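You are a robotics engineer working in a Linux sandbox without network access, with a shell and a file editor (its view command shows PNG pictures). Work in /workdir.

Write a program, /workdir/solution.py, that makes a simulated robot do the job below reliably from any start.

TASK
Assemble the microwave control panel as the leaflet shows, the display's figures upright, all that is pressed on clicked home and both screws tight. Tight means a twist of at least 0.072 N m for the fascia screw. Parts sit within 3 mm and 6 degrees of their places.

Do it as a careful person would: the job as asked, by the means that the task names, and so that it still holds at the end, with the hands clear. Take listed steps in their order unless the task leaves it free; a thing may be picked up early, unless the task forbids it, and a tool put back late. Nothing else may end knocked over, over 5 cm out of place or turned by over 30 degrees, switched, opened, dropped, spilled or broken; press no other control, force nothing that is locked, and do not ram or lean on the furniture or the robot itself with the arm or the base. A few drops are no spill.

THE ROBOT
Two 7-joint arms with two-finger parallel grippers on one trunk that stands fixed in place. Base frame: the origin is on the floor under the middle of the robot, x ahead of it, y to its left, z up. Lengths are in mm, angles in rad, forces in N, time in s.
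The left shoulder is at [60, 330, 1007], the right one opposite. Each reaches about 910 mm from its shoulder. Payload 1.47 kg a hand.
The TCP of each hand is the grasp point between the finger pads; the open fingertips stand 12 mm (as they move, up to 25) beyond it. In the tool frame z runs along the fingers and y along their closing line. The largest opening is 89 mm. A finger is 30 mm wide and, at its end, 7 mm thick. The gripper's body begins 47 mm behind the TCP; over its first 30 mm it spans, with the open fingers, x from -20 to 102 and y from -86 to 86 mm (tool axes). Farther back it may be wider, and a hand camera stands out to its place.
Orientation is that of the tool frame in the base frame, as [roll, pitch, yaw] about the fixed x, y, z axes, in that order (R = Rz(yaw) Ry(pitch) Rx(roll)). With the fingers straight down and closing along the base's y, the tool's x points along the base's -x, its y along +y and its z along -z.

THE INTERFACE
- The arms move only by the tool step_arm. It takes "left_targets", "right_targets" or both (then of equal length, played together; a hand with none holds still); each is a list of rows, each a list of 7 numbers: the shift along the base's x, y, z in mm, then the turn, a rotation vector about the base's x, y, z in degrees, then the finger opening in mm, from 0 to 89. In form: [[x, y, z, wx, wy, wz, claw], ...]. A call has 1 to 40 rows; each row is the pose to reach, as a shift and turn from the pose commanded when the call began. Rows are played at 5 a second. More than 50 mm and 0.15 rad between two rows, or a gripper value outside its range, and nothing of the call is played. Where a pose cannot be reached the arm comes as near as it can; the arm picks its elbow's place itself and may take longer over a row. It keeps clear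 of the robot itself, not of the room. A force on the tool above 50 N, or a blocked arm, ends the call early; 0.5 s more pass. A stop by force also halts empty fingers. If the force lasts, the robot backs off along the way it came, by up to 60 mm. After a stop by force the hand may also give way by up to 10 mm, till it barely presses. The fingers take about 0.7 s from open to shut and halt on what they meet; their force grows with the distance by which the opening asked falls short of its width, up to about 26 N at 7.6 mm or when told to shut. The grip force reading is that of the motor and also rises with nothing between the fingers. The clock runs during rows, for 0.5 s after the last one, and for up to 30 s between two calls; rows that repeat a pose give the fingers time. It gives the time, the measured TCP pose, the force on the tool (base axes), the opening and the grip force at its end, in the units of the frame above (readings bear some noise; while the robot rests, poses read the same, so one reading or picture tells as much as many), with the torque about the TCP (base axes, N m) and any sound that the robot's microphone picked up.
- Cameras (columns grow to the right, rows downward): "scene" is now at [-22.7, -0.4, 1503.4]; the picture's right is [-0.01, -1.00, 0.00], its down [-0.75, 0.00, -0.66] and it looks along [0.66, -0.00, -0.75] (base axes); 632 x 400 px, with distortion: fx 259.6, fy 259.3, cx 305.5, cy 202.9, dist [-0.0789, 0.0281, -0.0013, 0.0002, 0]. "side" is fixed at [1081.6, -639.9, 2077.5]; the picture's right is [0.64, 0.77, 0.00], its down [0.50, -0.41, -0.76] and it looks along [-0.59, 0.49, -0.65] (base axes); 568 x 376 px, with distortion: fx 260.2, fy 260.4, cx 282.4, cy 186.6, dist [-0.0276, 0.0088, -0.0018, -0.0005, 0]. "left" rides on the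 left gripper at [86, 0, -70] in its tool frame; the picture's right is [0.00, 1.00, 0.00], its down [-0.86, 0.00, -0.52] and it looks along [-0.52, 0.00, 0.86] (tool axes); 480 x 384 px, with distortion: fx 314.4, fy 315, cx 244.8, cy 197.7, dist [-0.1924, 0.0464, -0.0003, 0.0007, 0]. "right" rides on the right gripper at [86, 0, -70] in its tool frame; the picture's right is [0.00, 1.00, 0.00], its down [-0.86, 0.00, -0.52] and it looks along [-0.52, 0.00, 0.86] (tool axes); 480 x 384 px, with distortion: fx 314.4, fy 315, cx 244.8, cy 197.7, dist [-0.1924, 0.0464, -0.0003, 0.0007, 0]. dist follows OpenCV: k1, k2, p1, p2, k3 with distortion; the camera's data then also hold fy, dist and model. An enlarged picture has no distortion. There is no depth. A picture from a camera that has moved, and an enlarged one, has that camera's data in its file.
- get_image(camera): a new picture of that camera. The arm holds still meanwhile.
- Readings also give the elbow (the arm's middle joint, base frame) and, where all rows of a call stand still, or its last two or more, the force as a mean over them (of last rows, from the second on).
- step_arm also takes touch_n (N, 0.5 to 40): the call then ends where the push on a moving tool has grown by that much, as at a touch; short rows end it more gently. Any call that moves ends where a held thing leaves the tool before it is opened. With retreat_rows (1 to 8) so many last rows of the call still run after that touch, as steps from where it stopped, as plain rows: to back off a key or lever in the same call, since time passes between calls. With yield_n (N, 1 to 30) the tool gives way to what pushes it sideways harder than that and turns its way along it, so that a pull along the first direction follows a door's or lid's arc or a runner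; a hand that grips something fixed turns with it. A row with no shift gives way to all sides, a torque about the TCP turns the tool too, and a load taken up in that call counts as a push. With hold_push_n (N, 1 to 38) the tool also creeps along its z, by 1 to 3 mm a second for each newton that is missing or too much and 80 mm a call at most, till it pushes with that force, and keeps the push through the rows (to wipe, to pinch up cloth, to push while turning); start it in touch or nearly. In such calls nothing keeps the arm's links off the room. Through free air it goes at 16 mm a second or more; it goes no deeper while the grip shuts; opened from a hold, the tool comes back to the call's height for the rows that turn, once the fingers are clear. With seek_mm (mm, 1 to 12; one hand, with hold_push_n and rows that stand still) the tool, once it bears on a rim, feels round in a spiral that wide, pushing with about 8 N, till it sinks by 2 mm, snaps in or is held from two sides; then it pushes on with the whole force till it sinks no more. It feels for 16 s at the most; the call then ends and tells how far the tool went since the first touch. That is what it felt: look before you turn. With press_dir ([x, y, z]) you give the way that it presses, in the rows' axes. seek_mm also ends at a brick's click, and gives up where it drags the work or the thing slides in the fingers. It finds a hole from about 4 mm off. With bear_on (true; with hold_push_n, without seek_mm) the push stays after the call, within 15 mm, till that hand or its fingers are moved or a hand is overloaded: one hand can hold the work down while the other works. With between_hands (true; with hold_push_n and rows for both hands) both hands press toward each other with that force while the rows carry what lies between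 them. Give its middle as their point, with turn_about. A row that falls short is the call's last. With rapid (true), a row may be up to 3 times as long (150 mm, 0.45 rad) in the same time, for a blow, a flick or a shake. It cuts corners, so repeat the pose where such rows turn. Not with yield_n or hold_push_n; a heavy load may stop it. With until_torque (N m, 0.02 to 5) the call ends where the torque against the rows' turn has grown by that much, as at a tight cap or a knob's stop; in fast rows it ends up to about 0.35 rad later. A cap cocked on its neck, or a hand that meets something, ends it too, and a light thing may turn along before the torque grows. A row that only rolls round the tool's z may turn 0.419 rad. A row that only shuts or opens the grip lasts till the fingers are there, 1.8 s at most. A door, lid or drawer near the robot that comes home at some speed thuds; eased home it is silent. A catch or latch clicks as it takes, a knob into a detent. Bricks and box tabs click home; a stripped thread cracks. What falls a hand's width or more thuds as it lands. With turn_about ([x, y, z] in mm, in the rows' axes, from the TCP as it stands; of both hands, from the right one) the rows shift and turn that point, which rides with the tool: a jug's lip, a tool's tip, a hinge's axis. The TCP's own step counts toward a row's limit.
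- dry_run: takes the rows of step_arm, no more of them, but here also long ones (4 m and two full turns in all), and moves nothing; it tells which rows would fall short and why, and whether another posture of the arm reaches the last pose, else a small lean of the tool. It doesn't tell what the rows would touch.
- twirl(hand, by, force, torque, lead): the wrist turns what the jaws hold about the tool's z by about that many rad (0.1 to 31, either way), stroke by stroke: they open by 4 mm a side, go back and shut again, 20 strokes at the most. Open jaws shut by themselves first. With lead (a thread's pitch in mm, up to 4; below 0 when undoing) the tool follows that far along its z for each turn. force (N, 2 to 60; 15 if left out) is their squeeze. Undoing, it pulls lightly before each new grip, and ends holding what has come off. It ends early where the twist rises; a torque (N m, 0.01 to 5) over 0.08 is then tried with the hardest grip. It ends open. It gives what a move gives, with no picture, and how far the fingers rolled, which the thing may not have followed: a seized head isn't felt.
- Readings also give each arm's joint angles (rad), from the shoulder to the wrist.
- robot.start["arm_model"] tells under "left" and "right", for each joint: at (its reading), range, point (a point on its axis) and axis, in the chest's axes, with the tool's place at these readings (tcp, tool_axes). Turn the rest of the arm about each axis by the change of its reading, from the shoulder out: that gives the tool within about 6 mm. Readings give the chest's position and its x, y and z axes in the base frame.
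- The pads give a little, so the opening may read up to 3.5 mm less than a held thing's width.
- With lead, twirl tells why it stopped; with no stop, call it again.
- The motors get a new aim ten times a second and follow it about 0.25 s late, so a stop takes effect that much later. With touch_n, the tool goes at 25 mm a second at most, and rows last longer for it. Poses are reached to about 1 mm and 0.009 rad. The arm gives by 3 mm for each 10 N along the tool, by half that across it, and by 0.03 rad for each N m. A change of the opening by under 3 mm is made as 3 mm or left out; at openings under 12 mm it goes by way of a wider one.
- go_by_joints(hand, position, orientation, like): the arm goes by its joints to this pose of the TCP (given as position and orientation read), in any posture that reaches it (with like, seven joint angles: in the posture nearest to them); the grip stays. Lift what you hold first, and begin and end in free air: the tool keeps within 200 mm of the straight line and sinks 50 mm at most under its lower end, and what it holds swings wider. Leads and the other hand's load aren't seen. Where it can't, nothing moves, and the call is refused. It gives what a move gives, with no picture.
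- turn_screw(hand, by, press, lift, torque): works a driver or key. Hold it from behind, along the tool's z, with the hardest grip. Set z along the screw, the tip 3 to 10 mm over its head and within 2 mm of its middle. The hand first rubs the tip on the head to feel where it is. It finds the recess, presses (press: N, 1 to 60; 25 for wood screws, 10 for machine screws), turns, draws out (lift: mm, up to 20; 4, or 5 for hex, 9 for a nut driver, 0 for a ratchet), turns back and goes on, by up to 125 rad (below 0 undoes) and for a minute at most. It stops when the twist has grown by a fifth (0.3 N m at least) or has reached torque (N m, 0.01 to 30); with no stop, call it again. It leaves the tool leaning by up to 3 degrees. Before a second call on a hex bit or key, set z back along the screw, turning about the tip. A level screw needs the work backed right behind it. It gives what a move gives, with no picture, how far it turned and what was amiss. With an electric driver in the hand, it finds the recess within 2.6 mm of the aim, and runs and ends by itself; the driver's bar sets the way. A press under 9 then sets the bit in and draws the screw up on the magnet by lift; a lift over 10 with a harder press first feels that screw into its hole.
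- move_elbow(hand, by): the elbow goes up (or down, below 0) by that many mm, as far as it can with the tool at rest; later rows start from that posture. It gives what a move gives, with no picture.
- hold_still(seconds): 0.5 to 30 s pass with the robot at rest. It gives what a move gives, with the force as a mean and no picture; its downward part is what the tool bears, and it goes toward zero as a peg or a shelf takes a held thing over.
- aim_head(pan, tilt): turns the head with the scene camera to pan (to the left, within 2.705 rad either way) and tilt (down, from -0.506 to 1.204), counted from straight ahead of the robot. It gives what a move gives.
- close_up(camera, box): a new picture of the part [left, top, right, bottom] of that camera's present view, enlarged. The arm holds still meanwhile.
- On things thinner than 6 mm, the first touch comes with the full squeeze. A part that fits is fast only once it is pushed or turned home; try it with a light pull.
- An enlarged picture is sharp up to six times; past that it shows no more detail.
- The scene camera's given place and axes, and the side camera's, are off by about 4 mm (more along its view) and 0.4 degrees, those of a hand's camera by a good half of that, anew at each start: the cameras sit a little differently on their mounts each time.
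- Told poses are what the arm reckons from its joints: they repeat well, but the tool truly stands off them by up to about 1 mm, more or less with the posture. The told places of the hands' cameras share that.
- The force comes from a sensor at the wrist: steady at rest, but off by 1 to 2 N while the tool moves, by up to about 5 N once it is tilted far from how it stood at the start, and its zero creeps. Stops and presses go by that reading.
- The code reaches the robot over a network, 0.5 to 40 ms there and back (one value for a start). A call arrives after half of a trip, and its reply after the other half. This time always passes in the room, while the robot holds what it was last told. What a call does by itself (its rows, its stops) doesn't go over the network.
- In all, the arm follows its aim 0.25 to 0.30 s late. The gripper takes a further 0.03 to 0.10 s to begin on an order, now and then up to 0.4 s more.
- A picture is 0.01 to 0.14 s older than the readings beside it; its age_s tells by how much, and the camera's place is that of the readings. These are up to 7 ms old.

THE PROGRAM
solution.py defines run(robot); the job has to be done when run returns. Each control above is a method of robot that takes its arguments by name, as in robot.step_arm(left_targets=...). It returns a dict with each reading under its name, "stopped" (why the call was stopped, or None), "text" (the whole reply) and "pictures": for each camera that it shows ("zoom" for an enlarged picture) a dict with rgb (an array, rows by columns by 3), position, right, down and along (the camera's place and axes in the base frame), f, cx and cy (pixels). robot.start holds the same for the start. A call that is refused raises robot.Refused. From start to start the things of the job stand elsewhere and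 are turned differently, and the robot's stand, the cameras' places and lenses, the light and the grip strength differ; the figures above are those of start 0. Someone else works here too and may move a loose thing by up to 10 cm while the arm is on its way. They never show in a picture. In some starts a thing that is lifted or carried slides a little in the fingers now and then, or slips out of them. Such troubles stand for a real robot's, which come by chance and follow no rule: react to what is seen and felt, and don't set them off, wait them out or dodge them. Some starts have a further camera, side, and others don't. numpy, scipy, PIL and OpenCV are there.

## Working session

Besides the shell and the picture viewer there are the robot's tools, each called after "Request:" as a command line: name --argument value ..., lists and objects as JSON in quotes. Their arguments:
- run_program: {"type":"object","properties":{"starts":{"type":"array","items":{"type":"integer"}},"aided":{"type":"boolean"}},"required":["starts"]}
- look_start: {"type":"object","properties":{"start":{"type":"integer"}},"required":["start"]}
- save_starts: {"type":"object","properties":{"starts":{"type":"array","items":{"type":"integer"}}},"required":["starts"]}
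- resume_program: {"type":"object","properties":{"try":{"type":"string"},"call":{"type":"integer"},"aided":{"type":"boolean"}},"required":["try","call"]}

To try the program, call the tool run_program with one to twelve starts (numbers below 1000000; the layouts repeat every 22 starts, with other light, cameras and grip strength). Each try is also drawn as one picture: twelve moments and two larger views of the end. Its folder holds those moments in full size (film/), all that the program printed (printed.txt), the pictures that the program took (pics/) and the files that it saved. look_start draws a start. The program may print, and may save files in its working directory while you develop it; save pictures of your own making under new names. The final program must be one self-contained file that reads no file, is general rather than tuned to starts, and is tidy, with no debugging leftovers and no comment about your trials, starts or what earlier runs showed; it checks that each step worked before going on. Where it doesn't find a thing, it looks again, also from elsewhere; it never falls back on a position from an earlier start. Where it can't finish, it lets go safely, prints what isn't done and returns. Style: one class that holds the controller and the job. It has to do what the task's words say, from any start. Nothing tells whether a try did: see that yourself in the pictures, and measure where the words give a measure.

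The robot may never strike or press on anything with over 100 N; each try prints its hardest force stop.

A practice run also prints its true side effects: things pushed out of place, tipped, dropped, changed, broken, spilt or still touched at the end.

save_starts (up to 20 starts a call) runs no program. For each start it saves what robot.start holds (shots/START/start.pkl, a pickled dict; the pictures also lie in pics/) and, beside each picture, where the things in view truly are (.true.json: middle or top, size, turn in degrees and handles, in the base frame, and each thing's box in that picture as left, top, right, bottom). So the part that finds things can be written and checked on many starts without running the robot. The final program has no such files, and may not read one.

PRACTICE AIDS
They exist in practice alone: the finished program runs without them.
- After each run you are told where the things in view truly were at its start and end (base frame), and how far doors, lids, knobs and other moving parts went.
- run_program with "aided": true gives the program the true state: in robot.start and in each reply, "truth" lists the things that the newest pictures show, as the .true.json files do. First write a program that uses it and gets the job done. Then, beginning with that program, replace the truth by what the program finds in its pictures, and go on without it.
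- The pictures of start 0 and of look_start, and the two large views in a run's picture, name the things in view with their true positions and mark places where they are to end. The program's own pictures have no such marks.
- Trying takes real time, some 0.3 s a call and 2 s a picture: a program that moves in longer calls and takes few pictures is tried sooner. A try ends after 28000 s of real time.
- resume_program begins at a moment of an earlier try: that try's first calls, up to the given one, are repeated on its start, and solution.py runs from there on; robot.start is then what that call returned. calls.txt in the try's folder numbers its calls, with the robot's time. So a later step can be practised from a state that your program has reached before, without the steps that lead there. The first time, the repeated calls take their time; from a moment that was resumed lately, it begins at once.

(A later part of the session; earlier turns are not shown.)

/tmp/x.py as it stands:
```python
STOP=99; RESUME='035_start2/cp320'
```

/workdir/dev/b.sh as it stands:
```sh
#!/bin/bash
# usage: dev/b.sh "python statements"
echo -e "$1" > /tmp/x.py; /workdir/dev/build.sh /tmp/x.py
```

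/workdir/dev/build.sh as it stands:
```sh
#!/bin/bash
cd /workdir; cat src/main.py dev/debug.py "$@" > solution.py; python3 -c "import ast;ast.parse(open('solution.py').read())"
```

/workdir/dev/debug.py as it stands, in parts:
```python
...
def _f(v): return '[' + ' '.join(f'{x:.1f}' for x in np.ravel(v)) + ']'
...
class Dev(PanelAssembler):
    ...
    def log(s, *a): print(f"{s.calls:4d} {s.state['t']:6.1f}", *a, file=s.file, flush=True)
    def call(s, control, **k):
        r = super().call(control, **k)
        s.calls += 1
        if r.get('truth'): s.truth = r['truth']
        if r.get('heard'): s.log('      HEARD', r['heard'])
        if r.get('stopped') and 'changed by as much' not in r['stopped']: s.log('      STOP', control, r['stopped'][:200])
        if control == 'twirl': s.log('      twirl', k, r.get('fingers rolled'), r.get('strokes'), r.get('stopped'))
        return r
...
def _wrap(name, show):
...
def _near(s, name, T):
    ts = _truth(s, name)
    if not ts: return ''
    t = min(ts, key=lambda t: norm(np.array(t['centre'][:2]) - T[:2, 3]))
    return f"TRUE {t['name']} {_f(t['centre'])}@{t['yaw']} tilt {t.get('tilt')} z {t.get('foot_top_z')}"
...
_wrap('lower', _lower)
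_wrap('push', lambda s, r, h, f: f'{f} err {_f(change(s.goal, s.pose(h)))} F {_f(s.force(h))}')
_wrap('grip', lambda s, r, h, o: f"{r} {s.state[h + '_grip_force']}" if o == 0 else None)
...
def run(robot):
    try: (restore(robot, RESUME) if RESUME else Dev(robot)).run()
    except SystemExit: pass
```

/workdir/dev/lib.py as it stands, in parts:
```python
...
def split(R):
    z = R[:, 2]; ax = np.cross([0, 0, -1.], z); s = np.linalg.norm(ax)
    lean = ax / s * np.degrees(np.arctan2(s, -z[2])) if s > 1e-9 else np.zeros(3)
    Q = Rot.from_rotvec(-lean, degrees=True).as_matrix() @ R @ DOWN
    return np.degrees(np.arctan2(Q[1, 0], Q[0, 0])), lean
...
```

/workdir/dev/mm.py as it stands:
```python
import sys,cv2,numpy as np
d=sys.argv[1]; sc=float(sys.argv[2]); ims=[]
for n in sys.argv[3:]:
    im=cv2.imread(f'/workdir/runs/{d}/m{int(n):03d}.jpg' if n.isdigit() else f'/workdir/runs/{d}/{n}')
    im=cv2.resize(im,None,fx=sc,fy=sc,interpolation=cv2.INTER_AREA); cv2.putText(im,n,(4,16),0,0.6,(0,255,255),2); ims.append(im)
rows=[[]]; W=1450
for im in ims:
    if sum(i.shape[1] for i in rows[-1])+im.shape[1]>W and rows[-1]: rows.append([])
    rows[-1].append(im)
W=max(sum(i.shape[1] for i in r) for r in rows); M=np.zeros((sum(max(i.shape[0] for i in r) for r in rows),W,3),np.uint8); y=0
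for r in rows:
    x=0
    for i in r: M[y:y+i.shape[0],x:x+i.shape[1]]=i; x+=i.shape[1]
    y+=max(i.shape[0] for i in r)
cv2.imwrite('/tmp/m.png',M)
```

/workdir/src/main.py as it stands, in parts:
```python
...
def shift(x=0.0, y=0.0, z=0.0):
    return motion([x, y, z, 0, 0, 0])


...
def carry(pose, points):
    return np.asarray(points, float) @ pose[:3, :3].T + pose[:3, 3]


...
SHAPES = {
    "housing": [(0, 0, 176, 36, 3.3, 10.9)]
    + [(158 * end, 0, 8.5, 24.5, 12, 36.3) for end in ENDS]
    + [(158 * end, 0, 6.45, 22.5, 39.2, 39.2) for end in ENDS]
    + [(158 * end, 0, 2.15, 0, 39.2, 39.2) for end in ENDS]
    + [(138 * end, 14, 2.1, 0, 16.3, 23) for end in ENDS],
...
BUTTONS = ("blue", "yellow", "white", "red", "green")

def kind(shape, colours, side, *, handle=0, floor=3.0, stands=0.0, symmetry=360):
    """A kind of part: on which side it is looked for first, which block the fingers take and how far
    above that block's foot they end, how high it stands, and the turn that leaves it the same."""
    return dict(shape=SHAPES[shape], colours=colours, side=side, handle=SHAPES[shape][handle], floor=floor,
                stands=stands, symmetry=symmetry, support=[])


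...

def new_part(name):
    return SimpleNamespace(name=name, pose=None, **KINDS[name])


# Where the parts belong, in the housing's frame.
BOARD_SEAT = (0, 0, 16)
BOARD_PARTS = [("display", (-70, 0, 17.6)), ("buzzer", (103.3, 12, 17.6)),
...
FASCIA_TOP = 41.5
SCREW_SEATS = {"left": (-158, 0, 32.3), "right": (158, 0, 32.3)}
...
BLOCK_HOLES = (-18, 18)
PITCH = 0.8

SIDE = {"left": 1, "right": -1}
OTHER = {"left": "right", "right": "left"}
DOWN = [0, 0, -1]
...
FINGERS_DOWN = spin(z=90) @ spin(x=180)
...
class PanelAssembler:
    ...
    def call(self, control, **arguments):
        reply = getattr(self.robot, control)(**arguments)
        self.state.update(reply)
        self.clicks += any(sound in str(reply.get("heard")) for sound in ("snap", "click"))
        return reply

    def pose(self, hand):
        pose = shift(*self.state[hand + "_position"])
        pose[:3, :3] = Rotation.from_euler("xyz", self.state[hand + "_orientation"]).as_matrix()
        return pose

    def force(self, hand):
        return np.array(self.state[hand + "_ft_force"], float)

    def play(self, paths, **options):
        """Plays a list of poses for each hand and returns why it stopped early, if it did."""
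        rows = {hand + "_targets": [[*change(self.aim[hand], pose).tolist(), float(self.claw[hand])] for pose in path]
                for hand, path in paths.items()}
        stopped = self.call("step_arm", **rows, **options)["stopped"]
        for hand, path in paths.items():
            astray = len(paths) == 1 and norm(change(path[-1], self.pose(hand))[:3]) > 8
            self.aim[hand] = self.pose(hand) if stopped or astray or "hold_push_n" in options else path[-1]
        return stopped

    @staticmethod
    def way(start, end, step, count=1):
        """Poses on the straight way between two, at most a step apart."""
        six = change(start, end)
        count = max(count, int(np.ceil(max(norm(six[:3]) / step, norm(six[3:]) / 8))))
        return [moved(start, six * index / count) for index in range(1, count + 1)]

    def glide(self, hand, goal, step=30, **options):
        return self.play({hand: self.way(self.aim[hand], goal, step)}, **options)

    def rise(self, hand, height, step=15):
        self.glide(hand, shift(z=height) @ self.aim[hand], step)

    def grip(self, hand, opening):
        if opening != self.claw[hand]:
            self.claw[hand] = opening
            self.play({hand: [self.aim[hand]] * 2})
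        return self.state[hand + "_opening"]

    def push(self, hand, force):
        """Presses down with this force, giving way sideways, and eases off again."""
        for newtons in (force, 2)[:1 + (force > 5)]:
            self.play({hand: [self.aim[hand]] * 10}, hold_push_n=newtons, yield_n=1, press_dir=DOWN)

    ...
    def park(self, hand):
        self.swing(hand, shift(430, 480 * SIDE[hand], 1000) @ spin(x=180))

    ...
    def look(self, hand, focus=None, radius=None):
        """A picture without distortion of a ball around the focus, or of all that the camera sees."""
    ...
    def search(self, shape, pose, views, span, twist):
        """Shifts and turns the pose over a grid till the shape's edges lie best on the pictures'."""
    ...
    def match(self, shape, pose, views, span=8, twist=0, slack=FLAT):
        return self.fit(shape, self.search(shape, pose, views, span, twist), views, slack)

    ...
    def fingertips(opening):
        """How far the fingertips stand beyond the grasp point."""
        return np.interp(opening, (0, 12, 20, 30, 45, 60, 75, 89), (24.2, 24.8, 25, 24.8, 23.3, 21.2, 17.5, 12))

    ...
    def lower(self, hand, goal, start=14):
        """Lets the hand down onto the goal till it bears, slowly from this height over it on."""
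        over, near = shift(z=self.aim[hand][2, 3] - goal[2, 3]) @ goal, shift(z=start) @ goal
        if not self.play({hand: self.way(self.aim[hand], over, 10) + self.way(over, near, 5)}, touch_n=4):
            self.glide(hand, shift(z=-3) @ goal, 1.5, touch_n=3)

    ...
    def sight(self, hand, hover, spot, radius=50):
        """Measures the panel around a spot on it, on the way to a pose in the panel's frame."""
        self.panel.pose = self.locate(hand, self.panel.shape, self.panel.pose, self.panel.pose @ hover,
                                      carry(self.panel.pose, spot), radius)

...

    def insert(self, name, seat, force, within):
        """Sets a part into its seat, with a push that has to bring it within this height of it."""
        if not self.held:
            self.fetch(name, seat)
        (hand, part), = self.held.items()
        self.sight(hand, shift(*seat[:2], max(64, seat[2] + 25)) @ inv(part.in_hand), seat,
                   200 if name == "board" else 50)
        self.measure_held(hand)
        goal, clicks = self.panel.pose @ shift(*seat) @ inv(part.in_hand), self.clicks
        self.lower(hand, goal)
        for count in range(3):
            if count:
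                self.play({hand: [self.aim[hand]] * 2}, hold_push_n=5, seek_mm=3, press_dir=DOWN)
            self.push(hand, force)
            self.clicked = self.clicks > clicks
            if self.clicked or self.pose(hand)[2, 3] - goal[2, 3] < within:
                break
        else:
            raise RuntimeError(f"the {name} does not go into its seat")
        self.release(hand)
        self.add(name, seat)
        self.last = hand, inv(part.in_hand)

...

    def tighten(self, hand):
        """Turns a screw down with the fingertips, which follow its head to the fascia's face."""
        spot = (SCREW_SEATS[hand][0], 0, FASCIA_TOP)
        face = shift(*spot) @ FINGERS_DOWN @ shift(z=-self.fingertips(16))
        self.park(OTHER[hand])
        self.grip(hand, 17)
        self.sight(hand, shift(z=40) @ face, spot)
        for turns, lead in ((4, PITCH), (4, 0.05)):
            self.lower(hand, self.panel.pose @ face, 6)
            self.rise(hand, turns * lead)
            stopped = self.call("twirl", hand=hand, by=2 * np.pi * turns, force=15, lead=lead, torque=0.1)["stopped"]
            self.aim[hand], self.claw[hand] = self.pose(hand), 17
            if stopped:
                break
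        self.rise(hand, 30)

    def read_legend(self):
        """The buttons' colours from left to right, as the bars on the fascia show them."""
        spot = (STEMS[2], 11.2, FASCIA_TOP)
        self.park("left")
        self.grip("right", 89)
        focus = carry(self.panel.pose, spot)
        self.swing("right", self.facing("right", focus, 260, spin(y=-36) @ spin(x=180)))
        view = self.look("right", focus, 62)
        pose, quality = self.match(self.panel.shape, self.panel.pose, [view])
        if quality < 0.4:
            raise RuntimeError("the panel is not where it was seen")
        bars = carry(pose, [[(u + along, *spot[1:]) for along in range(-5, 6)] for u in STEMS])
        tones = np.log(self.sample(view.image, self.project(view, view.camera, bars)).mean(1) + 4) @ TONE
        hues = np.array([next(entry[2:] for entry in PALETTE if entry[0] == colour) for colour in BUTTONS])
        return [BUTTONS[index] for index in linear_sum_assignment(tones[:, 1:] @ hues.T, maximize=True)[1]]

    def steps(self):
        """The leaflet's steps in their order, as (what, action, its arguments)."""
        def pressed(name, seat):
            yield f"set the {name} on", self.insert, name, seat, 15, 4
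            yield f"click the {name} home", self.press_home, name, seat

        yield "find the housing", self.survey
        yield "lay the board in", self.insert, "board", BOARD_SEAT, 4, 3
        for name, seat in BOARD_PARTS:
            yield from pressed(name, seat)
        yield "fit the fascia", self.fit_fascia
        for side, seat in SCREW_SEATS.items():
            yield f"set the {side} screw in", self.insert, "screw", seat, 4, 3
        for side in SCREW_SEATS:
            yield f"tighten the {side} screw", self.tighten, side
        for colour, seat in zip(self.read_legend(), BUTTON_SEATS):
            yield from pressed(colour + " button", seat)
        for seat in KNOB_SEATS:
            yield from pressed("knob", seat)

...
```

Request:
resume_program --try "039_start2" --call 370 --aided true

```text
start 2: the program ran to its end; ended at 1140 s after 54 calls; force stops 0; side effects: none; picture: runs/040_start2/film.png
truly, at the start (base frame, mm): panel housing middle [600.0, 32.0, 759.0], turned -97.0 degrees; panel circuit board middle [718.0, 21.0, 768.0], turned -87.0 degrees; panel fascia middle [824.0, -54.0, 755.0], turned -93.0 degrees; display module middle [612.0, 343.0, 751.0], turned -100.0 degrees; plug-in relay middle [732.0, 205.0, 748.0], turned -79.0 degrees; plug-in relay middle [568.0, 387.0, 748.0], turned -124.0 degrees; buzzer middle [678.0, 403.0, 747.0], turned -108.0 degrees; blue panel button middle [549.0, -196.0, 746.0], turned -95.0 degrees; yellow panel button middle [611.0, -200.0, 746.0], turned -116.0 degrees; white panel button middle [664.0, -299.0, 746.0], turned -104.0 degrees; red panel button middle [653.0, -212.0, 746.0], turned -93.0 degrees; green panel button middle [592.0, -274.0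, 746.0], turned -109.0 degrees; panel knob middle [676.0, 345.0, 748.0], turned -118.0 degrees; panel knob middle [744.0, 299.0, 748.0], turned -100.0 degrees; fascia screw middle [704.0, -194.0, 757.0], turned -75.0 degrees; fascia screw middle [713.0, -229.0, 757.0], turned -75.0 degrees
truly, at the end (base frame, mm): panel housing middle [598.0, 37.0, 759.0], turned -97.0 degrees; panel circuit board middle [598.0, 36.0, 774.0], turned -97.0 degrees; panel fascia middle [599.0, 37.0, 767.0], turned -97.0 degrees; display module middle [607.0, 106.0, 770.0], turned -97.0 degrees; blue panel button middle [549.0, -196.0, 746.0], turned -95.0 degrees; yellow panel button middle [611.0, -200.0, 746.0], turned -116.0 degrees; white panel button middle [664.0, -299.0, 746.0], turned -104.0 degrees; red panel button middle [653.0, -212.0, 746.0], turned -93.0 degrees; green panel button middle [592.0, -274.0, 746.0], turned -109.0 degrees; panel knob middle [676.0, 345.0, 748.0], turned -118.0 degrees; panel knob middle [744.0, 299.0, 748.0], turned -100.0 degrees; fascia screw middle [578.0, -120.0, 777.0], turned -127.0 degrees; fascia screw block middle [708.0, -211.0, 748.0], turned -76.0 degrees; board rest middle [718.0, 21.0, 745.0], turned -87.0 degrees; purple screwdriver middle [626.0, -387.0, 755.0], turned 22.0 degrees; leaflet middle [1019.0, -47.0, 873.0], turned -98.0 degrees
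```

```bash
cd /workdir && cut -c1-220 runs/040_start2/log.txt | sed "s/{'hand.*}//"; python3 dev/mm.py 040_start2 0.7 leftt.png left1.png left4.png right4.png
```

```text
 379  500.4     m072 locate q=0.77 [599.7 32.1 742.0]@-97.5 d [0.6 -1.2 1.4 0.0 0.0 -0.6]
 381  504.9   lower err [0.3 -0.1 0.4 -0.2 -0.1 0.0] F [-1.3 0.2 0.7]
 382  504.9 left t [620.0 189.0 782.0]@-59.0 tilt 0 z [773.0, 791.0] [0.3 -0.1 0.4 -0.2 -0.1 0.0] [-1.3  0.2  0.7] 16.8 0.038
 383  546.1       twirl  12.566 5 None
 384  546.1 left 0 [620.0 190.0 780.0]@-51.0 tilt 0 z [771.0, 789.0] [0.2 0.4 0.2 0.4 0.1 -179.7] [-0.7 -0.6  0.9] 14.7 -2.754
 385  609.4       twirl  6.754 8 None
 386  609.4 left 1 [618.0 190.0 779.0]@-166.0 tilt 0 z [770.0, 788.0] [-1.6 1.3 0.3 0.2 -0.1 -81.2] [-0.8 -0.4  0.8] 14.7 -1.166
 387  648.5       twirl  6.283 6 None
 388  648.5 left 2 [619.0 193.0 778.0]@165.0 tilt 0 z [769.0, 787.0] [-1.5 2.3 0.6 0.0 0.0 68.0] [-1.1 -0.6  0.5] 15.6 1.634
 389  667.3       twirl  6.283 3 None
 390  667.3 left 3 [619.0 193.0 777.0]@169.0 tilt 0 z [768.0, 786.0] [-0.8 3.4 0.4 -0.3 -0.4 -112.0] [-1.3 -0.5  0.6] 14.5 -1.429
 391  692.9       STOP twirl the twist at the wrist rose to the torque asked for
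 391  692.9       twirl  3.002 3 the twist at the wrist rose to the torque asked for
 392  692.9 left 4 [619.0 193.0 777.0]@-75.0 tilt 0 z [768.0, 786.0] [-0.4 4.3 0.2 -0.3 -0.1 -133.2] [-1.   0.1  0.4] 14.7 -1.836
 393  721.8       twirl  6.283 3 None
 394  721.8 left 5 [619.0 194.0 777.0]@-81.0 tilt 0 z [768.0, 786.0] [-0.1 4.6 0.4 -0.7 0.2 -132.8] [-0.8 -0.6  0.8] 14.7 -1.923
 395  747.9       STOP twirl the twist at the wrist rose to the torque asked for
 395  747.9       twirl  2.059 3 the twist at the wrist rose to the torque asked for
 396  747.9 left 6 [619.0 194.0 777.0]@-82.0 tilt 0 z [768.0, 786.0] [-0.1 3.9 0.5 -0.2 0.6 -19.3] [-1.1 -0.2  0.9] 14.7 -0.134
 397  779.5       twirl  6.283 5 None
 398  779.5 left 7 [619.0 194.0 777.0]@-85.0 tilt 0 z [768.0, 786.0] [-1.5 4.0 0.4 -0.3 0.0 -139.3] [-1.1 -0.4  0.5] 14.7 -2.07
 406  789.2     m073 locate q=0.76 [599.6 38.1 740.9]@-96.8 d [-0.1 6.0 -1.1 0.0 0.0 0.7]
 408  793.9   lower err [0.1 0.0 0.9 0.0 0.1 0.0] F [-0.4 0.2 1.1]
 409  793.9 right t [580.0 -120.0 782.0]@-68.0 tilt 0 z [773.0, 791.0] [0.1 0.0 0.9 0.0 0.1 0.0] [-0.4  0.2  1.1] 17.9 0.435
 410  868.8       twirl  11.03 10 None
 411  868.8 right 0 [579.0 -120.0 780.0]@-49.0 tilt 0 z [771.0, 789.0] [-0.8 -0.5 1.1 0.2 0.4 85.8] [0.  0.2 1. ] 14.7 -0.88
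 412  941.4       twirl  10.838 11 None
 413  941.4 right 1 [579.0 -120.0 779.0]@-11.0 tilt 0 z [770.0, 788.0] [-1.1 -0.6 1.1 0.2 0.2 40.8] [-0.2 -0.3  1.1] 15.2 -0.145
 414  977.6       twirl  6.283 6 None
 415  977.6 right 2 [579.0 -120.0 778.0]@-50.0 tilt 0 z [769.0, 787.0] [-1.4 -0.6 0.9 -0.3 -0.2 -119.6] [-0.6  0.   0.7] 15.6 2.316
 416 1019.0       twirl  6.283 4 None
 417 1019.0 right 3 [579.0 -120.0 777.0]@-49.0 tilt 0 z [768.0, 786.0] [-1.4 -0.5 1.1 -0.4 0.1 -59.7] [-0.2  0.   0.3] 15.6 1.438
 418 1032.8       STOP twirl the twist at the wrist rose to the torque asked for
 418 1032.8       twirl  1.1 3 the twist at the wrist rose to the torque asked for
 419 1032.8 right 4 [579.0 -120.0 777.0]@-118.0 tilt 0 z [768.0, 786.0] [-1.7 -0.4 1.0 -0.3 -0.3 -146.3] [-0.5  0.1  0.4] 14.5 2.824
 420 1063.8       twirl  6.283 3 None
 421 1063.8 right 5 [579.0 -120.0 777.0]@-121.0 tilt 0 z [768.0, 786.0] [-2.2 -0.7 0.8 -0.4 -0.2 -146.4] [ 0.  -0.2  0.9] 14.7 2.843
 422 1102.2       twirl  6.283 4 None
 423 1102.2 right 6 [579.0 -120.0 777.0]@-124.0 tilt 0 z [768.0, 786.0] [-1.5 -0.7 0.9 -1.1 -0.3 -149.2] [-0.3 -0.3  0.8] 14.7 2.901
 424 1139.3       twirl  6.283 4 None
 425 1139.3 right 7 [578.0 -120.0 777.0]@-127.0 tilt 0 z [768.0, 786.0] [-2.2 -0.8 0.9 -0.7 0.0 -151.4] [-0.4 -0.3  0.7] 14.7 2.913
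```

```bash
cd /workdir && python3 - <<'EOF'
s = open('src/main.py').read()
a = s.index('    def push(self'); b = s.index('    @staticmethod\n    def stretch')
s = s[:a] + '''    def push(self, hand, force, **options):
        """Presses down with this force, and eases off again."""
        for newtons in (force, 2)[:1 + (force > 5)]:
            self.play({hand: [self.aim[hand]] * 10}, hold_push_n=newtons, press_dir=DOWN, **options)

''' + s[b:]
s = s.replace("            self.push(hand, force)\n", "            self.push(hand, force, yield_n=1)\n")
a = s.index('    def tighten(self'); b = s.index('    def read_legend(')
s = s[:a] + '''    def twirl(self, hand, turns, lead=0.01, torque=TIGHT):
        """Turns the screw between the fingers. Returns whether the twist rose to the torque."""
        stopped = self.call("twirl", hand=hand, by=2 * np.pi * turns, force=15, lead=lead, torque=torque)["stopped"]
        self.aim[hand] = self.pose(hand)
        return "twist" in str(stopped)

    def tighten(self, hand):
        """Turns a screw down with the fingertips, which follow its head to the fascia's face."""
        spot = (SCREW_SEATS[hand][0], 0, FASCIA_TOP)
        face = shift(*spot) @ FINGERS_DOWN @ shift(z=-self.fingertips(16))
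        self.park(OTHER[hand])
        self.grip(hand, 17)
        self.sight(hand, shift(z=40) @ face, spot)
        self.lower(hand, self.panel.pose @ face, 6)
        self.rise(hand, 3)
        for _ in range(2):
            self.twirl(hand, 1.7, PITCH)
        for _ in range(5):
            self.glide(hand, shift(z=-6) @ self.aim[hand], 1.5, touch_n=3)
            if self.twirl(hand, 1.5):
                self.twirl(hand, 1.5, torque=1.5 * TIGHT)
                return self.rise(hand, 30)
        raise RuntimeError("the screw does not get tight")

''' + s[b:]
s = s.replace("PITCH = 0.8\n", "PITCH = 0.8\nTIGHT = 0.09\n")
s = s.replace("self.insert, name, seat, 15, 4", 'self.insert, name, seat, 8, 4')
open('src/main.py', 'w').write(s)
d = open('dev/debug.py').read()
d = d.replace("_wrap('push', lambda s, r, h, f:", "_wrap('push', lambda s, r, h, f, *a:")
d = d.replace("s.log('      twirl', k, r.get('fingers rolled'), r.get('strokes'), r.get('stopped'))", "h = k['hand']; s.look(h, carry(s.pose(h), (0, 0, 25)), 14); s.log('      twirl', round(k['by'], 1), k['lead'], r.get('fingers rolled'), r.get('strokes'), bool(r.get('stopped')), _f(s.force(h)), _near(s, 'screw', s.pose(h))[18:])")
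d = d.replace("if r.get('stopped') and 'changed by as much' not in r['stopped']:", "if r.get('stopped') and 'changed by as much' not in r['stopped'] and 'twist at' not in r['stopped']:")
d = d.replace("""    except SystemExit: pass
""", """    except SystemExit: pass
    except RuntimeError as e: print('GAVE UP', e)
""")
open('dev/debug.py', 'w').write(d)
EOF
dev/b.sh ""
```

```text
(no output)
```

Request:
run_program --starts '[0,1,3,4]' --aided true

```text
start 0: the program ran to its end; ended at 326 s after 156 calls; force stops 0; side effects: cp display is still touched; picture: runs/041_start0/film.png
truly, at the start (base frame, mm): panel housing middle [608.0, 13.0, 759.0], turned -72.0 degrees; panel circuit board middle [741.0, 29.0, 768.0], turned -89.0 degrees; panel fascia middle [818.0, 6.0, 755.0], turned -93.0 degrees; display module middle [625.0, 312.0, 751.0], turned -60.0 degrees; plug-in relay middle [672.0, 218.0, 748.0], turned -90.0 degrees; plug-in relay middle [593.0, 395.0, 748.0], turned -120.0 degrees; buzzer middle [641.0, 413.0, 747.0], turned -75.0 degrees; blue panel button middle [744.0, -180.0, 746.0], turned -92.0 degrees; yellow panel button middle [567.0, -229.0, 746.0], turned -113.0 degrees; white panel button middle [641.0, -315.0, 746.0], turned -109.0 degrees; red panel button middle [698.0, -195.0, 746.0], turned -86.0 degrees; green panel button middle [557.0, -271.0, 746.0], turned -89.0 degrees; panel knob middle [688.0, 324.0, 748.0], turned -73.0 degrees; panel knob middle [762.0, 415.0, 748.0], turned -73.0 degrees; fascia screw middle [720.0, -250.0, 757.0], turned -116.0 degrees
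truly, at the end (base frame, mm): panel housing middle [602.0, 12.0, 759.0], turned -70.0 degrees; panel circuit board middle [601.0, 13.0, 774.0], turned -70.0 degrees; panel fascia middle [818.0, 6.0, 755.0], turned -93.0 degrees; display module middle [578.0, 78.0, 773.0], turned -71.0 degrees; plug-in relay middle [672.0, 218.0, 748.0], turned -90.0 degrees; plug-in relay middle [593.0, 395.0, 748.0], turned -120.0 degrees; buzzer middle [641.0, 413.0, 747.0], turned -75.0 degrees; blue panel button middle [744.0, -180.0, 746.0], turned -92.0 degrees; yellow panel button middle [567.0, -229.0, 746.0], turned -113.0 degrees; red panel button middle [698.0, -195.0, 746.0], turned -86.0 degrees; green panel button middle [557.0, -271.0, 746.0], turned -89.0 degrees; panel knob middle [688.0, 324.0, 748.0], turned -73.0 degrees; panel knob middle [762.0, 415.0, 748.0], turned -73.0 degrees; fascia screw middle [720.0, -250.0, 757.0], turned -116.0 degrees; board rest middle [741.0, 29.0, 745.0], turned -89.0 degrees; fascia screw block middle [712.0, -266.0, 748.0], turned -116.0 degrees
Could not set the display on: the display does not go into its seat.
Could not set the display on: the display does not go into its seat.
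Could not set the display on: the display does not go into its seat.
Could not set the display on: the display does not go into its seat.
GAVE UP set the display on

start 1: the program ran to its end; ended at 300 s after 154 calls; force stops 0; side effects: cp display is still touched; picture: runs/041_start1/film.png
truly, at the start (base frame, mm): panel housing middle [643.0, 70.0, 759.0], turned -85.0 degrees; panel circuit board middle [740.0, 50.0, 768.0], turned -90.0 degrees; panel fascia middle [822.0, 78.0, 755.0], turned -94.0 degrees; display module middle [610.0, 300.0, 751.0], turned -63.0 degrees; plug-in relay middle [678.0, 282.0, 748.0], turned -82.0 degrees; plug-in relay middle [628.0, 366.0, 748.0], turned -71.0 degrees; buzzer middle [603.0, 447.0, 747.0], turned -50.0 degrees; blue panel button middle [741.0, -251.0, 746.0], turned -63.0 degrees; yellow panel button middle [564.0, -164.0, 746.0], turned -86.0 degrees; white panel button middle [602.0, -272.0, 746.0], turned -88.0 degrees; red panel button middle [707.0, -153.0, 746.0], turned -95.0 degrees; green panel button middle [719.0, -193.0, 746.0], turned -88.0 degrees; panel knob middle [719.0, 332.0, 748.0], turned -116.0 degrees; panel knob middle [774.0, 387.0, 748.0], turned -104.0 degrees; fascia screw middle [772.0, -192.0, 757.0], turned -98.0 degrees; purple screwdriver middle [615.0, -378.0, 755.0], turned 14.0 degrees
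truly, at the end (base frame, mm): panel housing middle [638.0, 70.0, 759.0], turned -83.0 degrees; panel circuit board middle [638.0, 70.0, 774.0], turned -83.0 degrees; panel fascia middle [822.0, 78.0, 755.0], turned -94.0 degrees; display module middle [630.0, 140.0, 775.0], turned -84.0 degrees; plug-in relay middle [678.0, 282.0, 748.0], turned -82.0 degrees; plug-in relay middle [628.0, 366.0, 748.0], turned -71.0 degrees; buzzer middle [603.0, 447.0, 747.0], turned -50.0 degrees; blue panel button middle [741.0, -251.0, 746.0], turned -63.0 degrees; yellow panel button middle [564.0, -164.0, 746.0], turned -86.0 degrees; red panel button middle [707.0, -153.0, 746.0], turned -95.0 degrees; green panel button middle [719.0, -193.0, 746.0], turned -88.0 degrees; panel knob middle [719.0, 332.0, 748.0], turned -116.0 degrees; panel knob middle [774.0, 387.0, 748.0], turned -104.0 degrees; fascia screw middle [772.0, -192.0, 757.0], turned -98.0 degrees; board rest middle [740.0, 50.0, 745.0], turned -90.0 degrees; purple screwdriver middle [615.0, -378.0, 755.0], turned 14.0 degrees
Could not set the display on: the display does not go into its seat.
Could not set the display on: the display does not go into its seat.
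Could not set the display on: the display does not go into its seat.
Could not set the display on: the display does not go into its seat.
GAVE UP set the display on

start 3: the program ran to its end; ended at 293 s after 154 calls; force stops 0; side effects: cp display is still touched; picture: runs/041_start3/film.png
truly, at the start (base frame, mm): panel housing middle [611.0, 50.0, 759.0], turned -90.0 degrees; panel circuit board middle [749.0, 17.0, 768.0], turned -89.0 degrees; panel fascia middle [832.0, -16.0, 755.0], turned -86.0 degrees; display module middle [643.0, 307.0, 751.0], turned -116.0 degrees; plug-in relay middle [783.0, 197.0, 748.0], turned -71.0 degrees; plug-in relay middle [633.0, 391.0, 748.0], turned -59.0 degrees; buzzer middle [715.0, 407.0, 747.0], turned -118.0 degrees; blue panel button middle [575.0, -203.0, 746.0], turned -80.0 degrees; yellow panel button middle [542.0, -155.0, 746.0], turned -72.0 degrees; white panel button middle [525.0, -214.0, 746.0], turned -115.0 degrees; red panel button middle [693.0, -98.0, 746.0], turned -67.0 degrees; green panel button middle [559.0, -250.0, 746.0], turned -73.0 degrees; panel knob middle [730.0, 234.0, 748.0], turned -76.0 degrees; panel knob middle [858.0, 368.0, 748.0], turned -123.0 degrees; fascia screw middle [734.0, -177.0, 757.0], turned -82.0 degrees; fascia screw middle [738.0, -212.0, 757.0], turned -82.0 degrees
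truly, at the end (base frame, mm): panel housing middle [605.0, 50.0, 759.0], turned -88.0 degrees; panel circuit board middle [605.0, 50.0, 774.0], turned -88.0 degrees; panel fascia middle [832.0, -16.0, 755.0], turned -86.0 degrees; display module middle [603.0, 120.0, 773.0], turned -89.0 degrees; plug-in relay middle [783.0, 197.0, 748.0], turned -71.0 degrees; plug-in relay middle [633.0, 391.0, 748.0], turned -59.0 degrees; buzzer middle [715.0, 407.0, 747.0], turned -118.0 degrees; blue panel button middle [575.0, -203.0, 746.0], turned -80.0 degrees; yellow panel button middle [542.0, -155.0, 746.0], turned -72.0 degrees; white panel button middle [525.0, -214.0, 746.0], turned -115.0 degrees; red panel button middle [693.0, -98.0, 746.0], turned -67.0 degrees; panel knob middle [730.0, 234.0, 748.0], turned -76.0 degrees; panel knob middle [858.0, 368.0, 748.0], turned -123.0 degrees; fascia screw middle [734.0, -177.0, 757.0], turned -82.0 degrees; fascia screw middle [738.0, -212.0, 757.0], turned -82.0 degrees; board rest middle [749.0, 17.0, 745.0], turned -89.0 degrees
Could not set the display on: the display does not go into its seat.
Could not set the display on: the display does not go into its seat.
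Could not set the display on: the display does not go into its seat.
Could not set the display on: the display does not go into its seat.
GAVE UP set the display on

start 4: the program ran to its end; ended at 297 s after 154 calls; force stops 0; side effects: cp display is still touched; picture: runs/041_start4/film.png
truly, at the start (base frame, mm): panel housing middle [598.0, 49.0, 759.0], turned -85.0 degrees; panel circuit board middle [707.0, 88.0, 768.0], turned -91.0 degrees; panel fascia middle [830.0, 46.0, 755.0], turned -89.0 degrees; display module middle [606.0, 310.0, 751.0], turned -68.0 degrees; plug-in relay middle [680.0, 269.0, 748.0], turned -100.0 degrees; plug-in relay middle [787.0, 247.0, 748.0], turned -101.0 degrees; buzzer middle [725.0, 401.0, 747.0], turned -118.0 degrees; blue panel button middle [756.0, -140.0, 746.0], turned -100.0 degrees; yellow panel button middle [524.0, -90.0, 746.0], turned -91.0 degrees; white panel button middle [618.0, -206.0, 746.0], turned -123.0 degrees; red panel button middle [622.0, -162.0, 746.0], turned -118.0 degrees; green panel button middle [565.0, -277.0, 746.0], turned -99.0 degrees; panel knob middle [901.0, 199.0, 748.0], turned -100.0 degrees; panel knob middle [646.0, 376.0, 748.0], turned -67.0 degrees; fascia screw middle [730.0, -211.0, 757.0], turned -103.0 degrees; fascia screw middle [722.0, -246.0, 757.0], turned -103.0 degrees
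truly, at the end (base frame, mm): panel housing middle [594.0, 49.0, 759.0], turned -84.0 degrees; panel circuit board middle [594.0, 49.0, 774.0], turned -84.0 degrees; panel fascia middle [830.0, 46.0, 755.0], turned -89.0 degrees; display module middle [587.0, 119.0, 775.0], turned -85.0 degrees; plug-in relay middle [680.0, 269.0, 748.0], turned -100.0 degrees; plug-in relay middle [787.0, 247.0, 748.0], turned -101.0 degrees; buzzer middle [725.0, 401.0, 747.0], turned -118.0 degrees; blue panel button middle [756.0, -140.0, 746.0], turned -100.0 degrees; yellow panel button middle [524.0, -90.0, 746.0], turned -91.0 degrees; white panel button middle [618.0, -206.0, 746.0], turned -123.0 degrees; red panel button middle [622.0, -162.0, 746.0], turned -118.0 degrees; green panel button middle [565.0, -277.0, 746.0], turned -99.0 degrees; panel knob middle [901.0, 199.0, 748.0], turned -100.0 degrees; panel knob middle [646.0, 376.0, 748.0], turned -67.0 degrees; fascia screw middle [730.0, -211.0, 757.0], turned -103.0 degrees; fascia screw middle [722.0, -246.0, 757.0], turned -103.0 degrees
Could not set the display on: the display does not go into its seat.
Could not set the display on: the display does not go into its seat.
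Could not set the display on: the display does not go into its seat.
Could not set the display on: the display does not go into its seat.
GAVE UP set the display on
```

```bash
cd /workdir; for d in runs/041_*; do echo $d $(tail -1 $d/log.txt); grep FAIL $d/log.txt | cut -c1-150; done
```

```text
runs/041_start0 156 326.1 push 8 err [-1.2 -1.4 5.6 0.3 2.1 -0.1] F [1.5 -0.6 0.4]
runs/041_start1 154 300.4 push 8 err [0.7 -0.7 8.2 -0.0 0.7 -0.4] F [-0.7 -0.1 1.5]
runs/041_start3 154 292.8 push 8 err [-2.5 0.6 4.8 -0.2 0.3 0.4] F [0.4 -0.9 0.3]
runs/041_start4 154 296.6 push 8 err [0.2 -0.5 7.1 -0.1 0.9 -0.4] F [0.7 -0.4 1.6]
```

```bash
cd /workdir; for d in runs/041_*; do echo $d; grep -E "grip [1-9]|lower|push|STOP|measure_held \[|is_upr" $d/log.txt | head -16 | cut -c13-170 | sed 's/TRUE.*\[\([0-9. -]*\)\]@/T [\1]@/; s/stopped in row.*hand)://' ; done | cut -c1-140 | head -70
```

```text
runs/041_start0
  grip 26.0 25.7
  measure_held [741.1 29.9 750.7]@-88.5 tilt 0.5 T [741.0 29.0 768.0]@-89.0 tilt 0 z [750.0, 785.0]
  measure_held [608.7 13.0 803.3]@-71.1 tilt 3.3 T [608.0 11.0 820.0]@-72.0 tilt 3 z [800.0, 840.0]
  lower err [0.0 -1.3 9.4 -0.2 -0.3 -0.0] F [0.0 -0.2 1.0]
  push 4 err [0.3 -1.0 9.3 -0.3 -0.2 0.0] F [-0.4 -0.1 3.5]
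      STOP step_arm  it sank and bears again, or is held from two sides; the commanded pose is now the measured one
  push 4 err [0.3 0.6 -0.3 1.8 1.0 0.4] F [-0.6 0.1 5.4]
  is_upright 1.2727767
  grip 23.9 26.6
  measure_held [624.8 312.1 741.0]@-60.0 tilt 0.2 T [625.0 312.0 752.0]@-60.0 tilt 0 z [740.0, 763.0]
  measure_held [584.9 79.6 804.4]@-71.1 tilt 0.4 T [585.0 79.0 815.0]@-71.0 tilt 0 z [804.0, 827.0]
  lower err [0.1 -0.1 7.8 -0.3 -0.1 0.2] F [0.5 -0.7 0.1]
  push 8 err [0.2 -0.5 6.6 0.2 0.3 0.1] F [1.4 -1.4 1.0]
      STOP step_arm  it sank and bears again, or is held from two sides; the commanded pose is now the measured one
  push 8 err [-0.6 -0.8 4.9 0.6 -0.0 0.7] F [1.3 -0.2 0.8]
      STOP step_arm  it sank and bears again, or is held from two sides; the commanded pose is now the measured one
runs/041_start1
  grip 26.0 28.3
  measure_held [739.9 51.8 750.5]@-89.8 tilt 0.4 T [740.0 50.0 768.0]@-90.0 tilt 0 z [750.0, 785.0]
  measure_held [643.5 71.7 803.4]@-84.5 tilt 0.3 T [643.0 69.0 820.0]@-85.0 tilt 0 z [802.0, 839.0]
  lower err [-0.3 0.7 0.9 -0.2 0.1 0.1] F [-0.5 1.1 -0.7]
  push 4 err [-0.6 0.8 0.4 -0.2 -0.0 0.1] F [-0.1 -0.2 3.4]
  is_upright 1.3248103
  grip 24.0 27.4
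  measure_held [610.0 300.7 740.8]@-62.9 tilt 0.2 T [610.0 300.0 752.0]@-63.0 tilt 1 z [740.0, 763.0]
  measure_held [636.5 140.4 804.1]@-84.4 tilt 0.2 T [637.0 140.0 815.0]@-84.0 tilt 0 z [803.0, 827.0]
  lower err [0.5 -0.5 7.3 -0.2 -0.0 0.1] F [0.0 0.1 0.7]
  push 8 err [-0.2 -0.4 6.6 -0.1 0.1 0.1] F [0.6 -0.3 1.3]
      STOP step_arm  it sank and bears again, or is held from two sides; the commanded pose is now the measured one
  push 8 err [-0.1 0.2 6.3 -0.3 0.6 -0.1] F [0.4 -0.3 2.7]
      STOP step_arm  it sank and bears again, or is held from two sides; the commanded pose is now the measured one
  push 8 err [-1.7 -0.2 6.6 -0.3 1.2 0.2] F [0.6 -0.6 1.1]
  measure_held [632.9 140.5 802.3]@-83.6 tilt 0.1 T [633.0 141.0 813.0]@-84.0 tilt 0 z [801.0, 824.0]
runs/041_start3
  grip 26.1 23.9
  measure_held [749.2 18.6 751.3]@-88.0 tilt 0.3 T [749.0 17.0 768.0]@-89.0 tilt 0 z [750.0, 786.0]
  measure_held [612.2 50.5 804.3]@-90.0 tilt 0.1 T [612.0 49.0 820.0]@-91.0 tilt 0 z [802.0, 839.0]
  lower err [-0.0 1.0 1.0 -0.1 0.1 -0.0] F [-0.1 0.8 -1.5]
  push 4 err [-0.4 0.9 0.1 -0.2 -0.1 0.0] F [1.0 -0.2 3.0]
  is_upright 1.1576073
  grip 24.1 24.0
  measure_held [642.7 307.3 741.5]@-115.5 tilt 0.1 T [643.0 307.0 752.0]@-116.0 tilt 0 z [740.0, 763.0]
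  measure_held [611.4 120.7 805.3]@-90.1 tilt 0.1 T [611.0 120.0 815.0]@-90.0 tilt 0 z [803.0, 826.0]
  lower err [0.4 0.1 7.9 -0.0 0.1 -0.2] F [0.3 -0.2 -0.1]
  push 8 err [0.0 0.4 6.6 -0.1 0.1 -0.3] F [0.3 -0.3 2.7]
      STOP step_arm  it sank and bears again, or is held from two sides; the commanded pose is now the measured one
  push 8 err [-1.8 0.6 6.7 -0.0 -1.0 0.1] F [0.4 -0.3 1.0]
      STOP step_arm  it sank and bears again, or is held from two sides; the commanded pose is now the measured one
  push 8 err [-2.9 -0.3 6.7 0.4 -1.6 0.6] F [0.5 -0.2 1.0]
  measure_held [608.0 119.7 804.7]@-89.6 tilt 0.2 T [608.0 119.0 815.0]@-90.0 tilt 0 z [803.0, 826.0]
runs/041_start4
  grip 26.0 28.1
  measure_held [706.8 89.6 751.0]@-91.2 tilt 0.6 T [707.0 89.0 768.0]@-91.0 tilt 0 z [750.0, 786.0]
  measure_held [598.4 49.8 803.5]@-85.6 tilt 0.1 T [598.0 48.0 821.0]@-86.0 tilt 1 z [802.0, 840.0]
  lower err [0.5 0.7 8.1 0.0 -0.2 -0.2] F [-0.2 0.6 0.4]
  push 4 err [-0.2 0.8 0.9 0.1 0.2 0.1] F [-0.6 1.4 2.2]
  is_upright 1.3188757
  grip 23.9 27.7
  measure_held [606.6 310.2 740.9]@-67.9 tilt 0.1 T [607.0 310.0 751.0]@-68.0 tilt 0 z [740.0, 763.0]
  measure_held [592.3 118.8 804.7]@-85.4 tilt 0.0 T [593.0 119.0 815.0]@-86.0 tilt 0 z [804.0, 827.0]
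  lower err [0.8 -0.1 7.3 -0.1 0.0 -0.1] F [-0.1 0.2 0.8]
  push 8 err [0.2 -0.3 6.6 0.4 0.2 -0.1] F [0.7 0.2 1.6]
      STOP step_arm  it sank and bears again, or is held from two sides; the commanded pose is now the measured one
  push 8 err [0.3 -0.2 7.0 0.3 0.9 -0.1] F [0.1 -0.5 1.3]
      STOP step_arm  it sank and bears again, or is held from two sides; the commanded pose is now the measured one
  push 8 err [-0.6 -0.9 6.9 0.7 0.3 0.4] F [0.4 0.1 1.2]
  measure_held [592.0 120.0 803.9]@-85.4 tilt 0.0 T [592.0 120.0 815.0]@-85.0 tilt 0 z [803.0, 827.0]
```

```bash
cd /workdir && python3 - <<'EOF'
s = open('src/main.py').read()
a = s.index('def kind(shape'); b = s.index('def new_part')
s = s[:a] + '''def kind(shape, colours, side, *, handle=0, floor=3.0, stands=0.0, symmetry=360, push=8, within=3.0):
    """A kind of part: on which side it is looked for first, which block the fingers take and how far
    above that block's foot they end, how high it stands, the turn that leaves it the same, and the
    push that has to bring it within some height of its seat."""
    return dict(shape=SHAPES[shape], colours=colours, side=side, handle=SHAPES[shape][handle], floor=floor,
                stands=stands, symmetry=symmetry, push=push, within=within, support=[])


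KINDS = {
    "housing": kind("housing", ("dark",), 0),
    "board": kind("board", ("green", "mint", "yellow"), 0, handle=1, floor=5.5, stands=10, push=4),
    "fascia": kind("fascia", ("grey", "white"), 0),
    "block": kind("block", ("wood",), -1, symmetry=180),
    "screw": kind("screw", (), -1, floor=-3.2, stands=8, symmetry=15, push=4),
    "display": kind("display", ("dark", "grey", "white", "mint"), 1, push=16),
    "relay": kind("relay", ("orange",), 1, symmetry=180),
    "buzzer": kind("buzzer", ("dark", "grey"), 1, symmetry=15),
    "knob": kind("knob", ("dark", "grey", "white"), 1, symmetry=15, within=5),
    **{colour + " button": kind("button", (colour,), -1, symmetry=15, within=4) for colour in BUTTONS},
}


''' + s[b:]
s = s.replace('''    def insert(self, name, seat, force, within):
        """Sets a part into its seat, with a push that has to bring it within this height of it."""''', '''    def insert(self, name, seat):
        """Sets a part into its seat or onto its peg, feeling for it if it does not go in at once."""''')
s = s.replace("self.push(hand, force, yield_n=1)", "self.push(hand, part.push, yield_n=1)").replace("goal[2, 3] < within:", "goal[2, 3] < part.within:")
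s = s.replace(", name, seat, 8, 4", ", name, seat").replace("BOARD_SEAT, 4, 3", "BOARD_SEAT").replace('"screw", seat, 4, 3', '"screw", seat')
open('src/main.py', 'w').write(s)
EOF
cat > dev/sm.sh <<'EOF'
#!/bin/bash
# short summary of a run's log
for d in "$@"; do echo "== $d $(tail -1 $d/log.txt | cut -c1-60)"
python3 - $d <<'PY'
import sys,re
out=[]
for l in open(sys.argv[1]+'/log.txt'):
    t=l[12:].strip()
    if t.startswith('STEP'):
        w=t.split()
        if w[2]=='click': out[-1]+=' |top'
        else: out.append(l[:4]+' '+' '.join(x for x in w[2:] if x not in('the','set','on','in'))+':')
    elif not out: continue
    elif t.startswith('plan'): out[-1]+=' '+(t.split()[1][0]+t.split()[3] if 'NONE' not in t else 'NOPLAN')
    elif t.startswith('lower'): out[-1]+=' t'+t.split()[4]
    elif t.startswith('push'): out[-1]+=' p'+t.split()[5]
    elif t.startswith('HEARD'): out[-1]+=' '+t.split()[1].upper()
    elif t.startswith('STOP'): out[-1]+=' SEEK' if 'it sank' in t else ' STOP('+t[5:90]+')'
    elif t.startswith('FAIL'): out[-1]+=' FAIL('+t[5:90].replace('RuntimeError','')+')'
    elif t.startswith('sink'): out[-1]+=' sink %.1f'%float(t.split()[1])
    elif t.startswith('twirl'): w=t.split(); m=re.search(r'@(\S+) tilt',t); out[-1]+=f' {float(w[3]):.0f}/{w[4]}{"!" if w[5]=="True" else ""}@{m and m.group(1)[:-2]}'
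    elif t.startswith('is_up'): out[-1]+=' ink'+t.split()[1][:4]
    elif t.startswith('read_legend'): out[-1]+=' '+''.join(x[1] for x in t[13:].split())
    elif re.match(r'm\d+ (locate|measure_held|align_fascia|find|read_legend) ',t):
        q=float(t.split()[2][2:]); out[-1]+=f' {t.split()[1][0]}{q:.2f}'.replace('0.','.')
    elif t.startswith('grip') and float(t.split()[1])>20 and 'board' in out[-1]: out[-1]+=' G'+t.split()[2]
    elif t.startswith('measure_held'):
        m=re.search(r'TRUE.* tilt (\d+)',t)
        if m and int(m.group(1))>2: out[-1]+=f' TILT{m.group(1)}'
print('\n'.join(o[:-5] if o.endswith(' |top') else o for o in out))
PY
done
EOF
chmod +x dev/sm.sh; dev/b.sh ""
```

```text
(no output)
```

Request:
run_program --starts '[3,4]' --aided true

```text
start 3: the program ran to its end; ended at 366 s after 249 calls; force stops 0; side effects: none; picture: runs/042_start3/film.png
truly, at the start (base frame, mm): panel housing middle [611.0, 50.0, 759.0], turned -90.0 degrees; panel circuit board middle [749.0, 17.0, 768.0], turned -89.0 degrees; panel fascia middle [832.0, -16.0, 755.0], turned -86.0 degrees; display module middle [643.0, 307.0, 751.0], turned -116.0 degrees; plug-in relay middle [783.0, 197.0, 748.0], turned -71.0 degrees; plug-in relay middle [633.0, 391.0, 748.0], turned -59.0 degrees; buzzer middle [715.0, 407.0, 747.0], turned -118.0 degrees; blue panel button middle [575.0, -203.0, 746.0], turned -80.0 degrees; yellow panel button middle [542.0, -155.0, 746.0], turned -72.0 degrees; white panel button middle [525.0, -214.0, 746.0], turned -115.0 degrees; red panel button middle [693.0, -98.0, 746.0], turned -67.0 degrees; green panel button middle [559.0, -250.0, 746.0], turned -73.0 degrees; panel knob middle [730.0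, 234.0, 748.0], turned -76.0 degrees; panel knob middle [858.0, 368.0, 748.0], turned -123.0 degrees; fascia screw middle [734.0, -177.0, 757.0], turned -82.0 degrees; fascia screw middle [738.0, -212.0, 757.0], turned -82.0 degrees
truly, at the end (base frame, mm): panel housing middle [611.0, 50.0, 759.0], turned -90.0 degrees; panel circuit board middle [612.0, 50.0, 774.0], turned -90.0 degrees; panel fascia middle [832.0, -16.0, 755.0], turned -86.0 degrees; display module middle [612.0, 120.0, 770.0], turned -90.0 degrees; plug-in relay middle [622.0, -18.0, 768.0], turned -90.0 degrees; plug-in relay middle [622.0, 20.0, 767.0], turned -90.0 degrees; buzzer middle [623.0, -53.0, 765.0], turned -103.0 degrees; blue panel button middle [575.0, -203.0, 746.0], turned -80.0 degrees; yellow panel button middle [542.0, -155.0, 746.0], turned -72.0 degrees; white panel button middle [525.0, -214.0, 746.0], turned -115.0 degrees; red panel button middle [693.0, -98.0, 746.0], turned -67.0 degrees; panel knob middle [730.0, 234.0, 748.0], turned -76.0 degrees; panel knob middle [858.0, 368.0, 748.0], turned -123.0 degrees; fascia screw middle [734.0, -177.0, 757.0], turned -82.0 degrees; fascia screw middle [738.0, -212.0, 757.0], turned -82.0 degrees; board rest middle [749.0, 17.0, 745.0], turned -89.0 degrees
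Could not click the relay home: the relay did not click.
Could not click the relay home: the relay did not click.
Could not click the relay home: the relay did not click.
Could not click the relay home: the relay did not click.
GAVE UP click the relay home

start 4: the program ran to its end; ended at 369 s after 243 calls; force stops 0; side effects: none; picture: runs/042_start4/film.png
truly, at the start (base frame, mm): panel housing middle [598.0, 49.0, 759.0], turned -85.0 degrees; panel circuit board middle [707.0, 88.0, 768.0], turned -91.0 degrees; panel fascia middle [830.0, 46.0, 755.0], turned -89.0 degrees; display module middle [606.0, 310.0, 751.0], turned -68.0 degrees; plug-in relay middle [680.0, 269.0, 748.0], turned -100.0 degrees; plug-in relay middle [787.0, 247.0, 748.0], turned -101.0 degrees; buzzer middle [725.0, 401.0, 747.0], turned -118.0 degrees; blue panel button middle [756.0, -140.0, 746.0], turned -100.0 degrees; yellow panel button middle [524.0, -90.0, 746.0], turned -91.0 degrees; white panel button middle [618.0, -206.0, 746.0], turned -123.0 degrees; red panel button middle [622.0, -162.0, 746.0], turned -118.0 degrees; green panel button middle [565.0, -277.0, 746.0], turned -99.0 degrees; panel knob middle [901.0, 199.0, 748.0], turned -100.0 degrees; panel knob middle [646.0, 376.0, 748.0], turned -67.0 degrees; fascia screw middle [730.0, -211.0, 757.0], turned -103.0 degrees; fascia screw middle [722.0, -246.0, 757.0], turned -103.0 degrees
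truly, at the end (base frame, mm): panel housing middle [596.0, 50.0, 759.0], turned -85.0 degrees; panel circuit board middle [596.0, 50.0, 774.0], turned -85.0 degrees; panel fascia middle [830.0, 46.0, 755.0], turned -89.0 degrees; display module middle [591.0, 119.0, 770.0], turned -85.0 degrees; plug-in relay middle [610.0, 21.0, 767.0], turned -86.0 degrees; plug-in relay middle [613.0, -17.0, 768.0], turned -85.0 degrees; buzzer middle [617.0, -52.0, 765.0], turned -99.0 degrees; blue panel button middle [756.0, -140.0, 746.0], turned -100.0 degrees; yellow panel button middle [524.0, -90.0, 746.0], turned -91.0 degrees; white panel button middle [618.0, -206.0, 746.0], turned -123.0 degrees; red panel button middle [622.0, -162.0, 746.0], turned -118.0 degrees; green panel button middle [565.0, -277.0, 746.0], turned -99.0 degrees; panel knob middle [901.0, 199.0, 748.0], turned -100.0 degrees; panel knob middle [646.0, 376.0, 748.0], turned -67.0 degrees; fascia screw middle [730.0, -211.0, 757.0], turned -103.0 degrees; fascia screw middle [722.0, -246.0, 757.0], turned -103.0 degrees
Could not click the relay home: the relay did not click.
Could not click the relay home: the relay did not click.
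Could not click the relay home: the relay did not click.
Could not click the relay home: the relay did not click.
GAVE UP click the relay home
```

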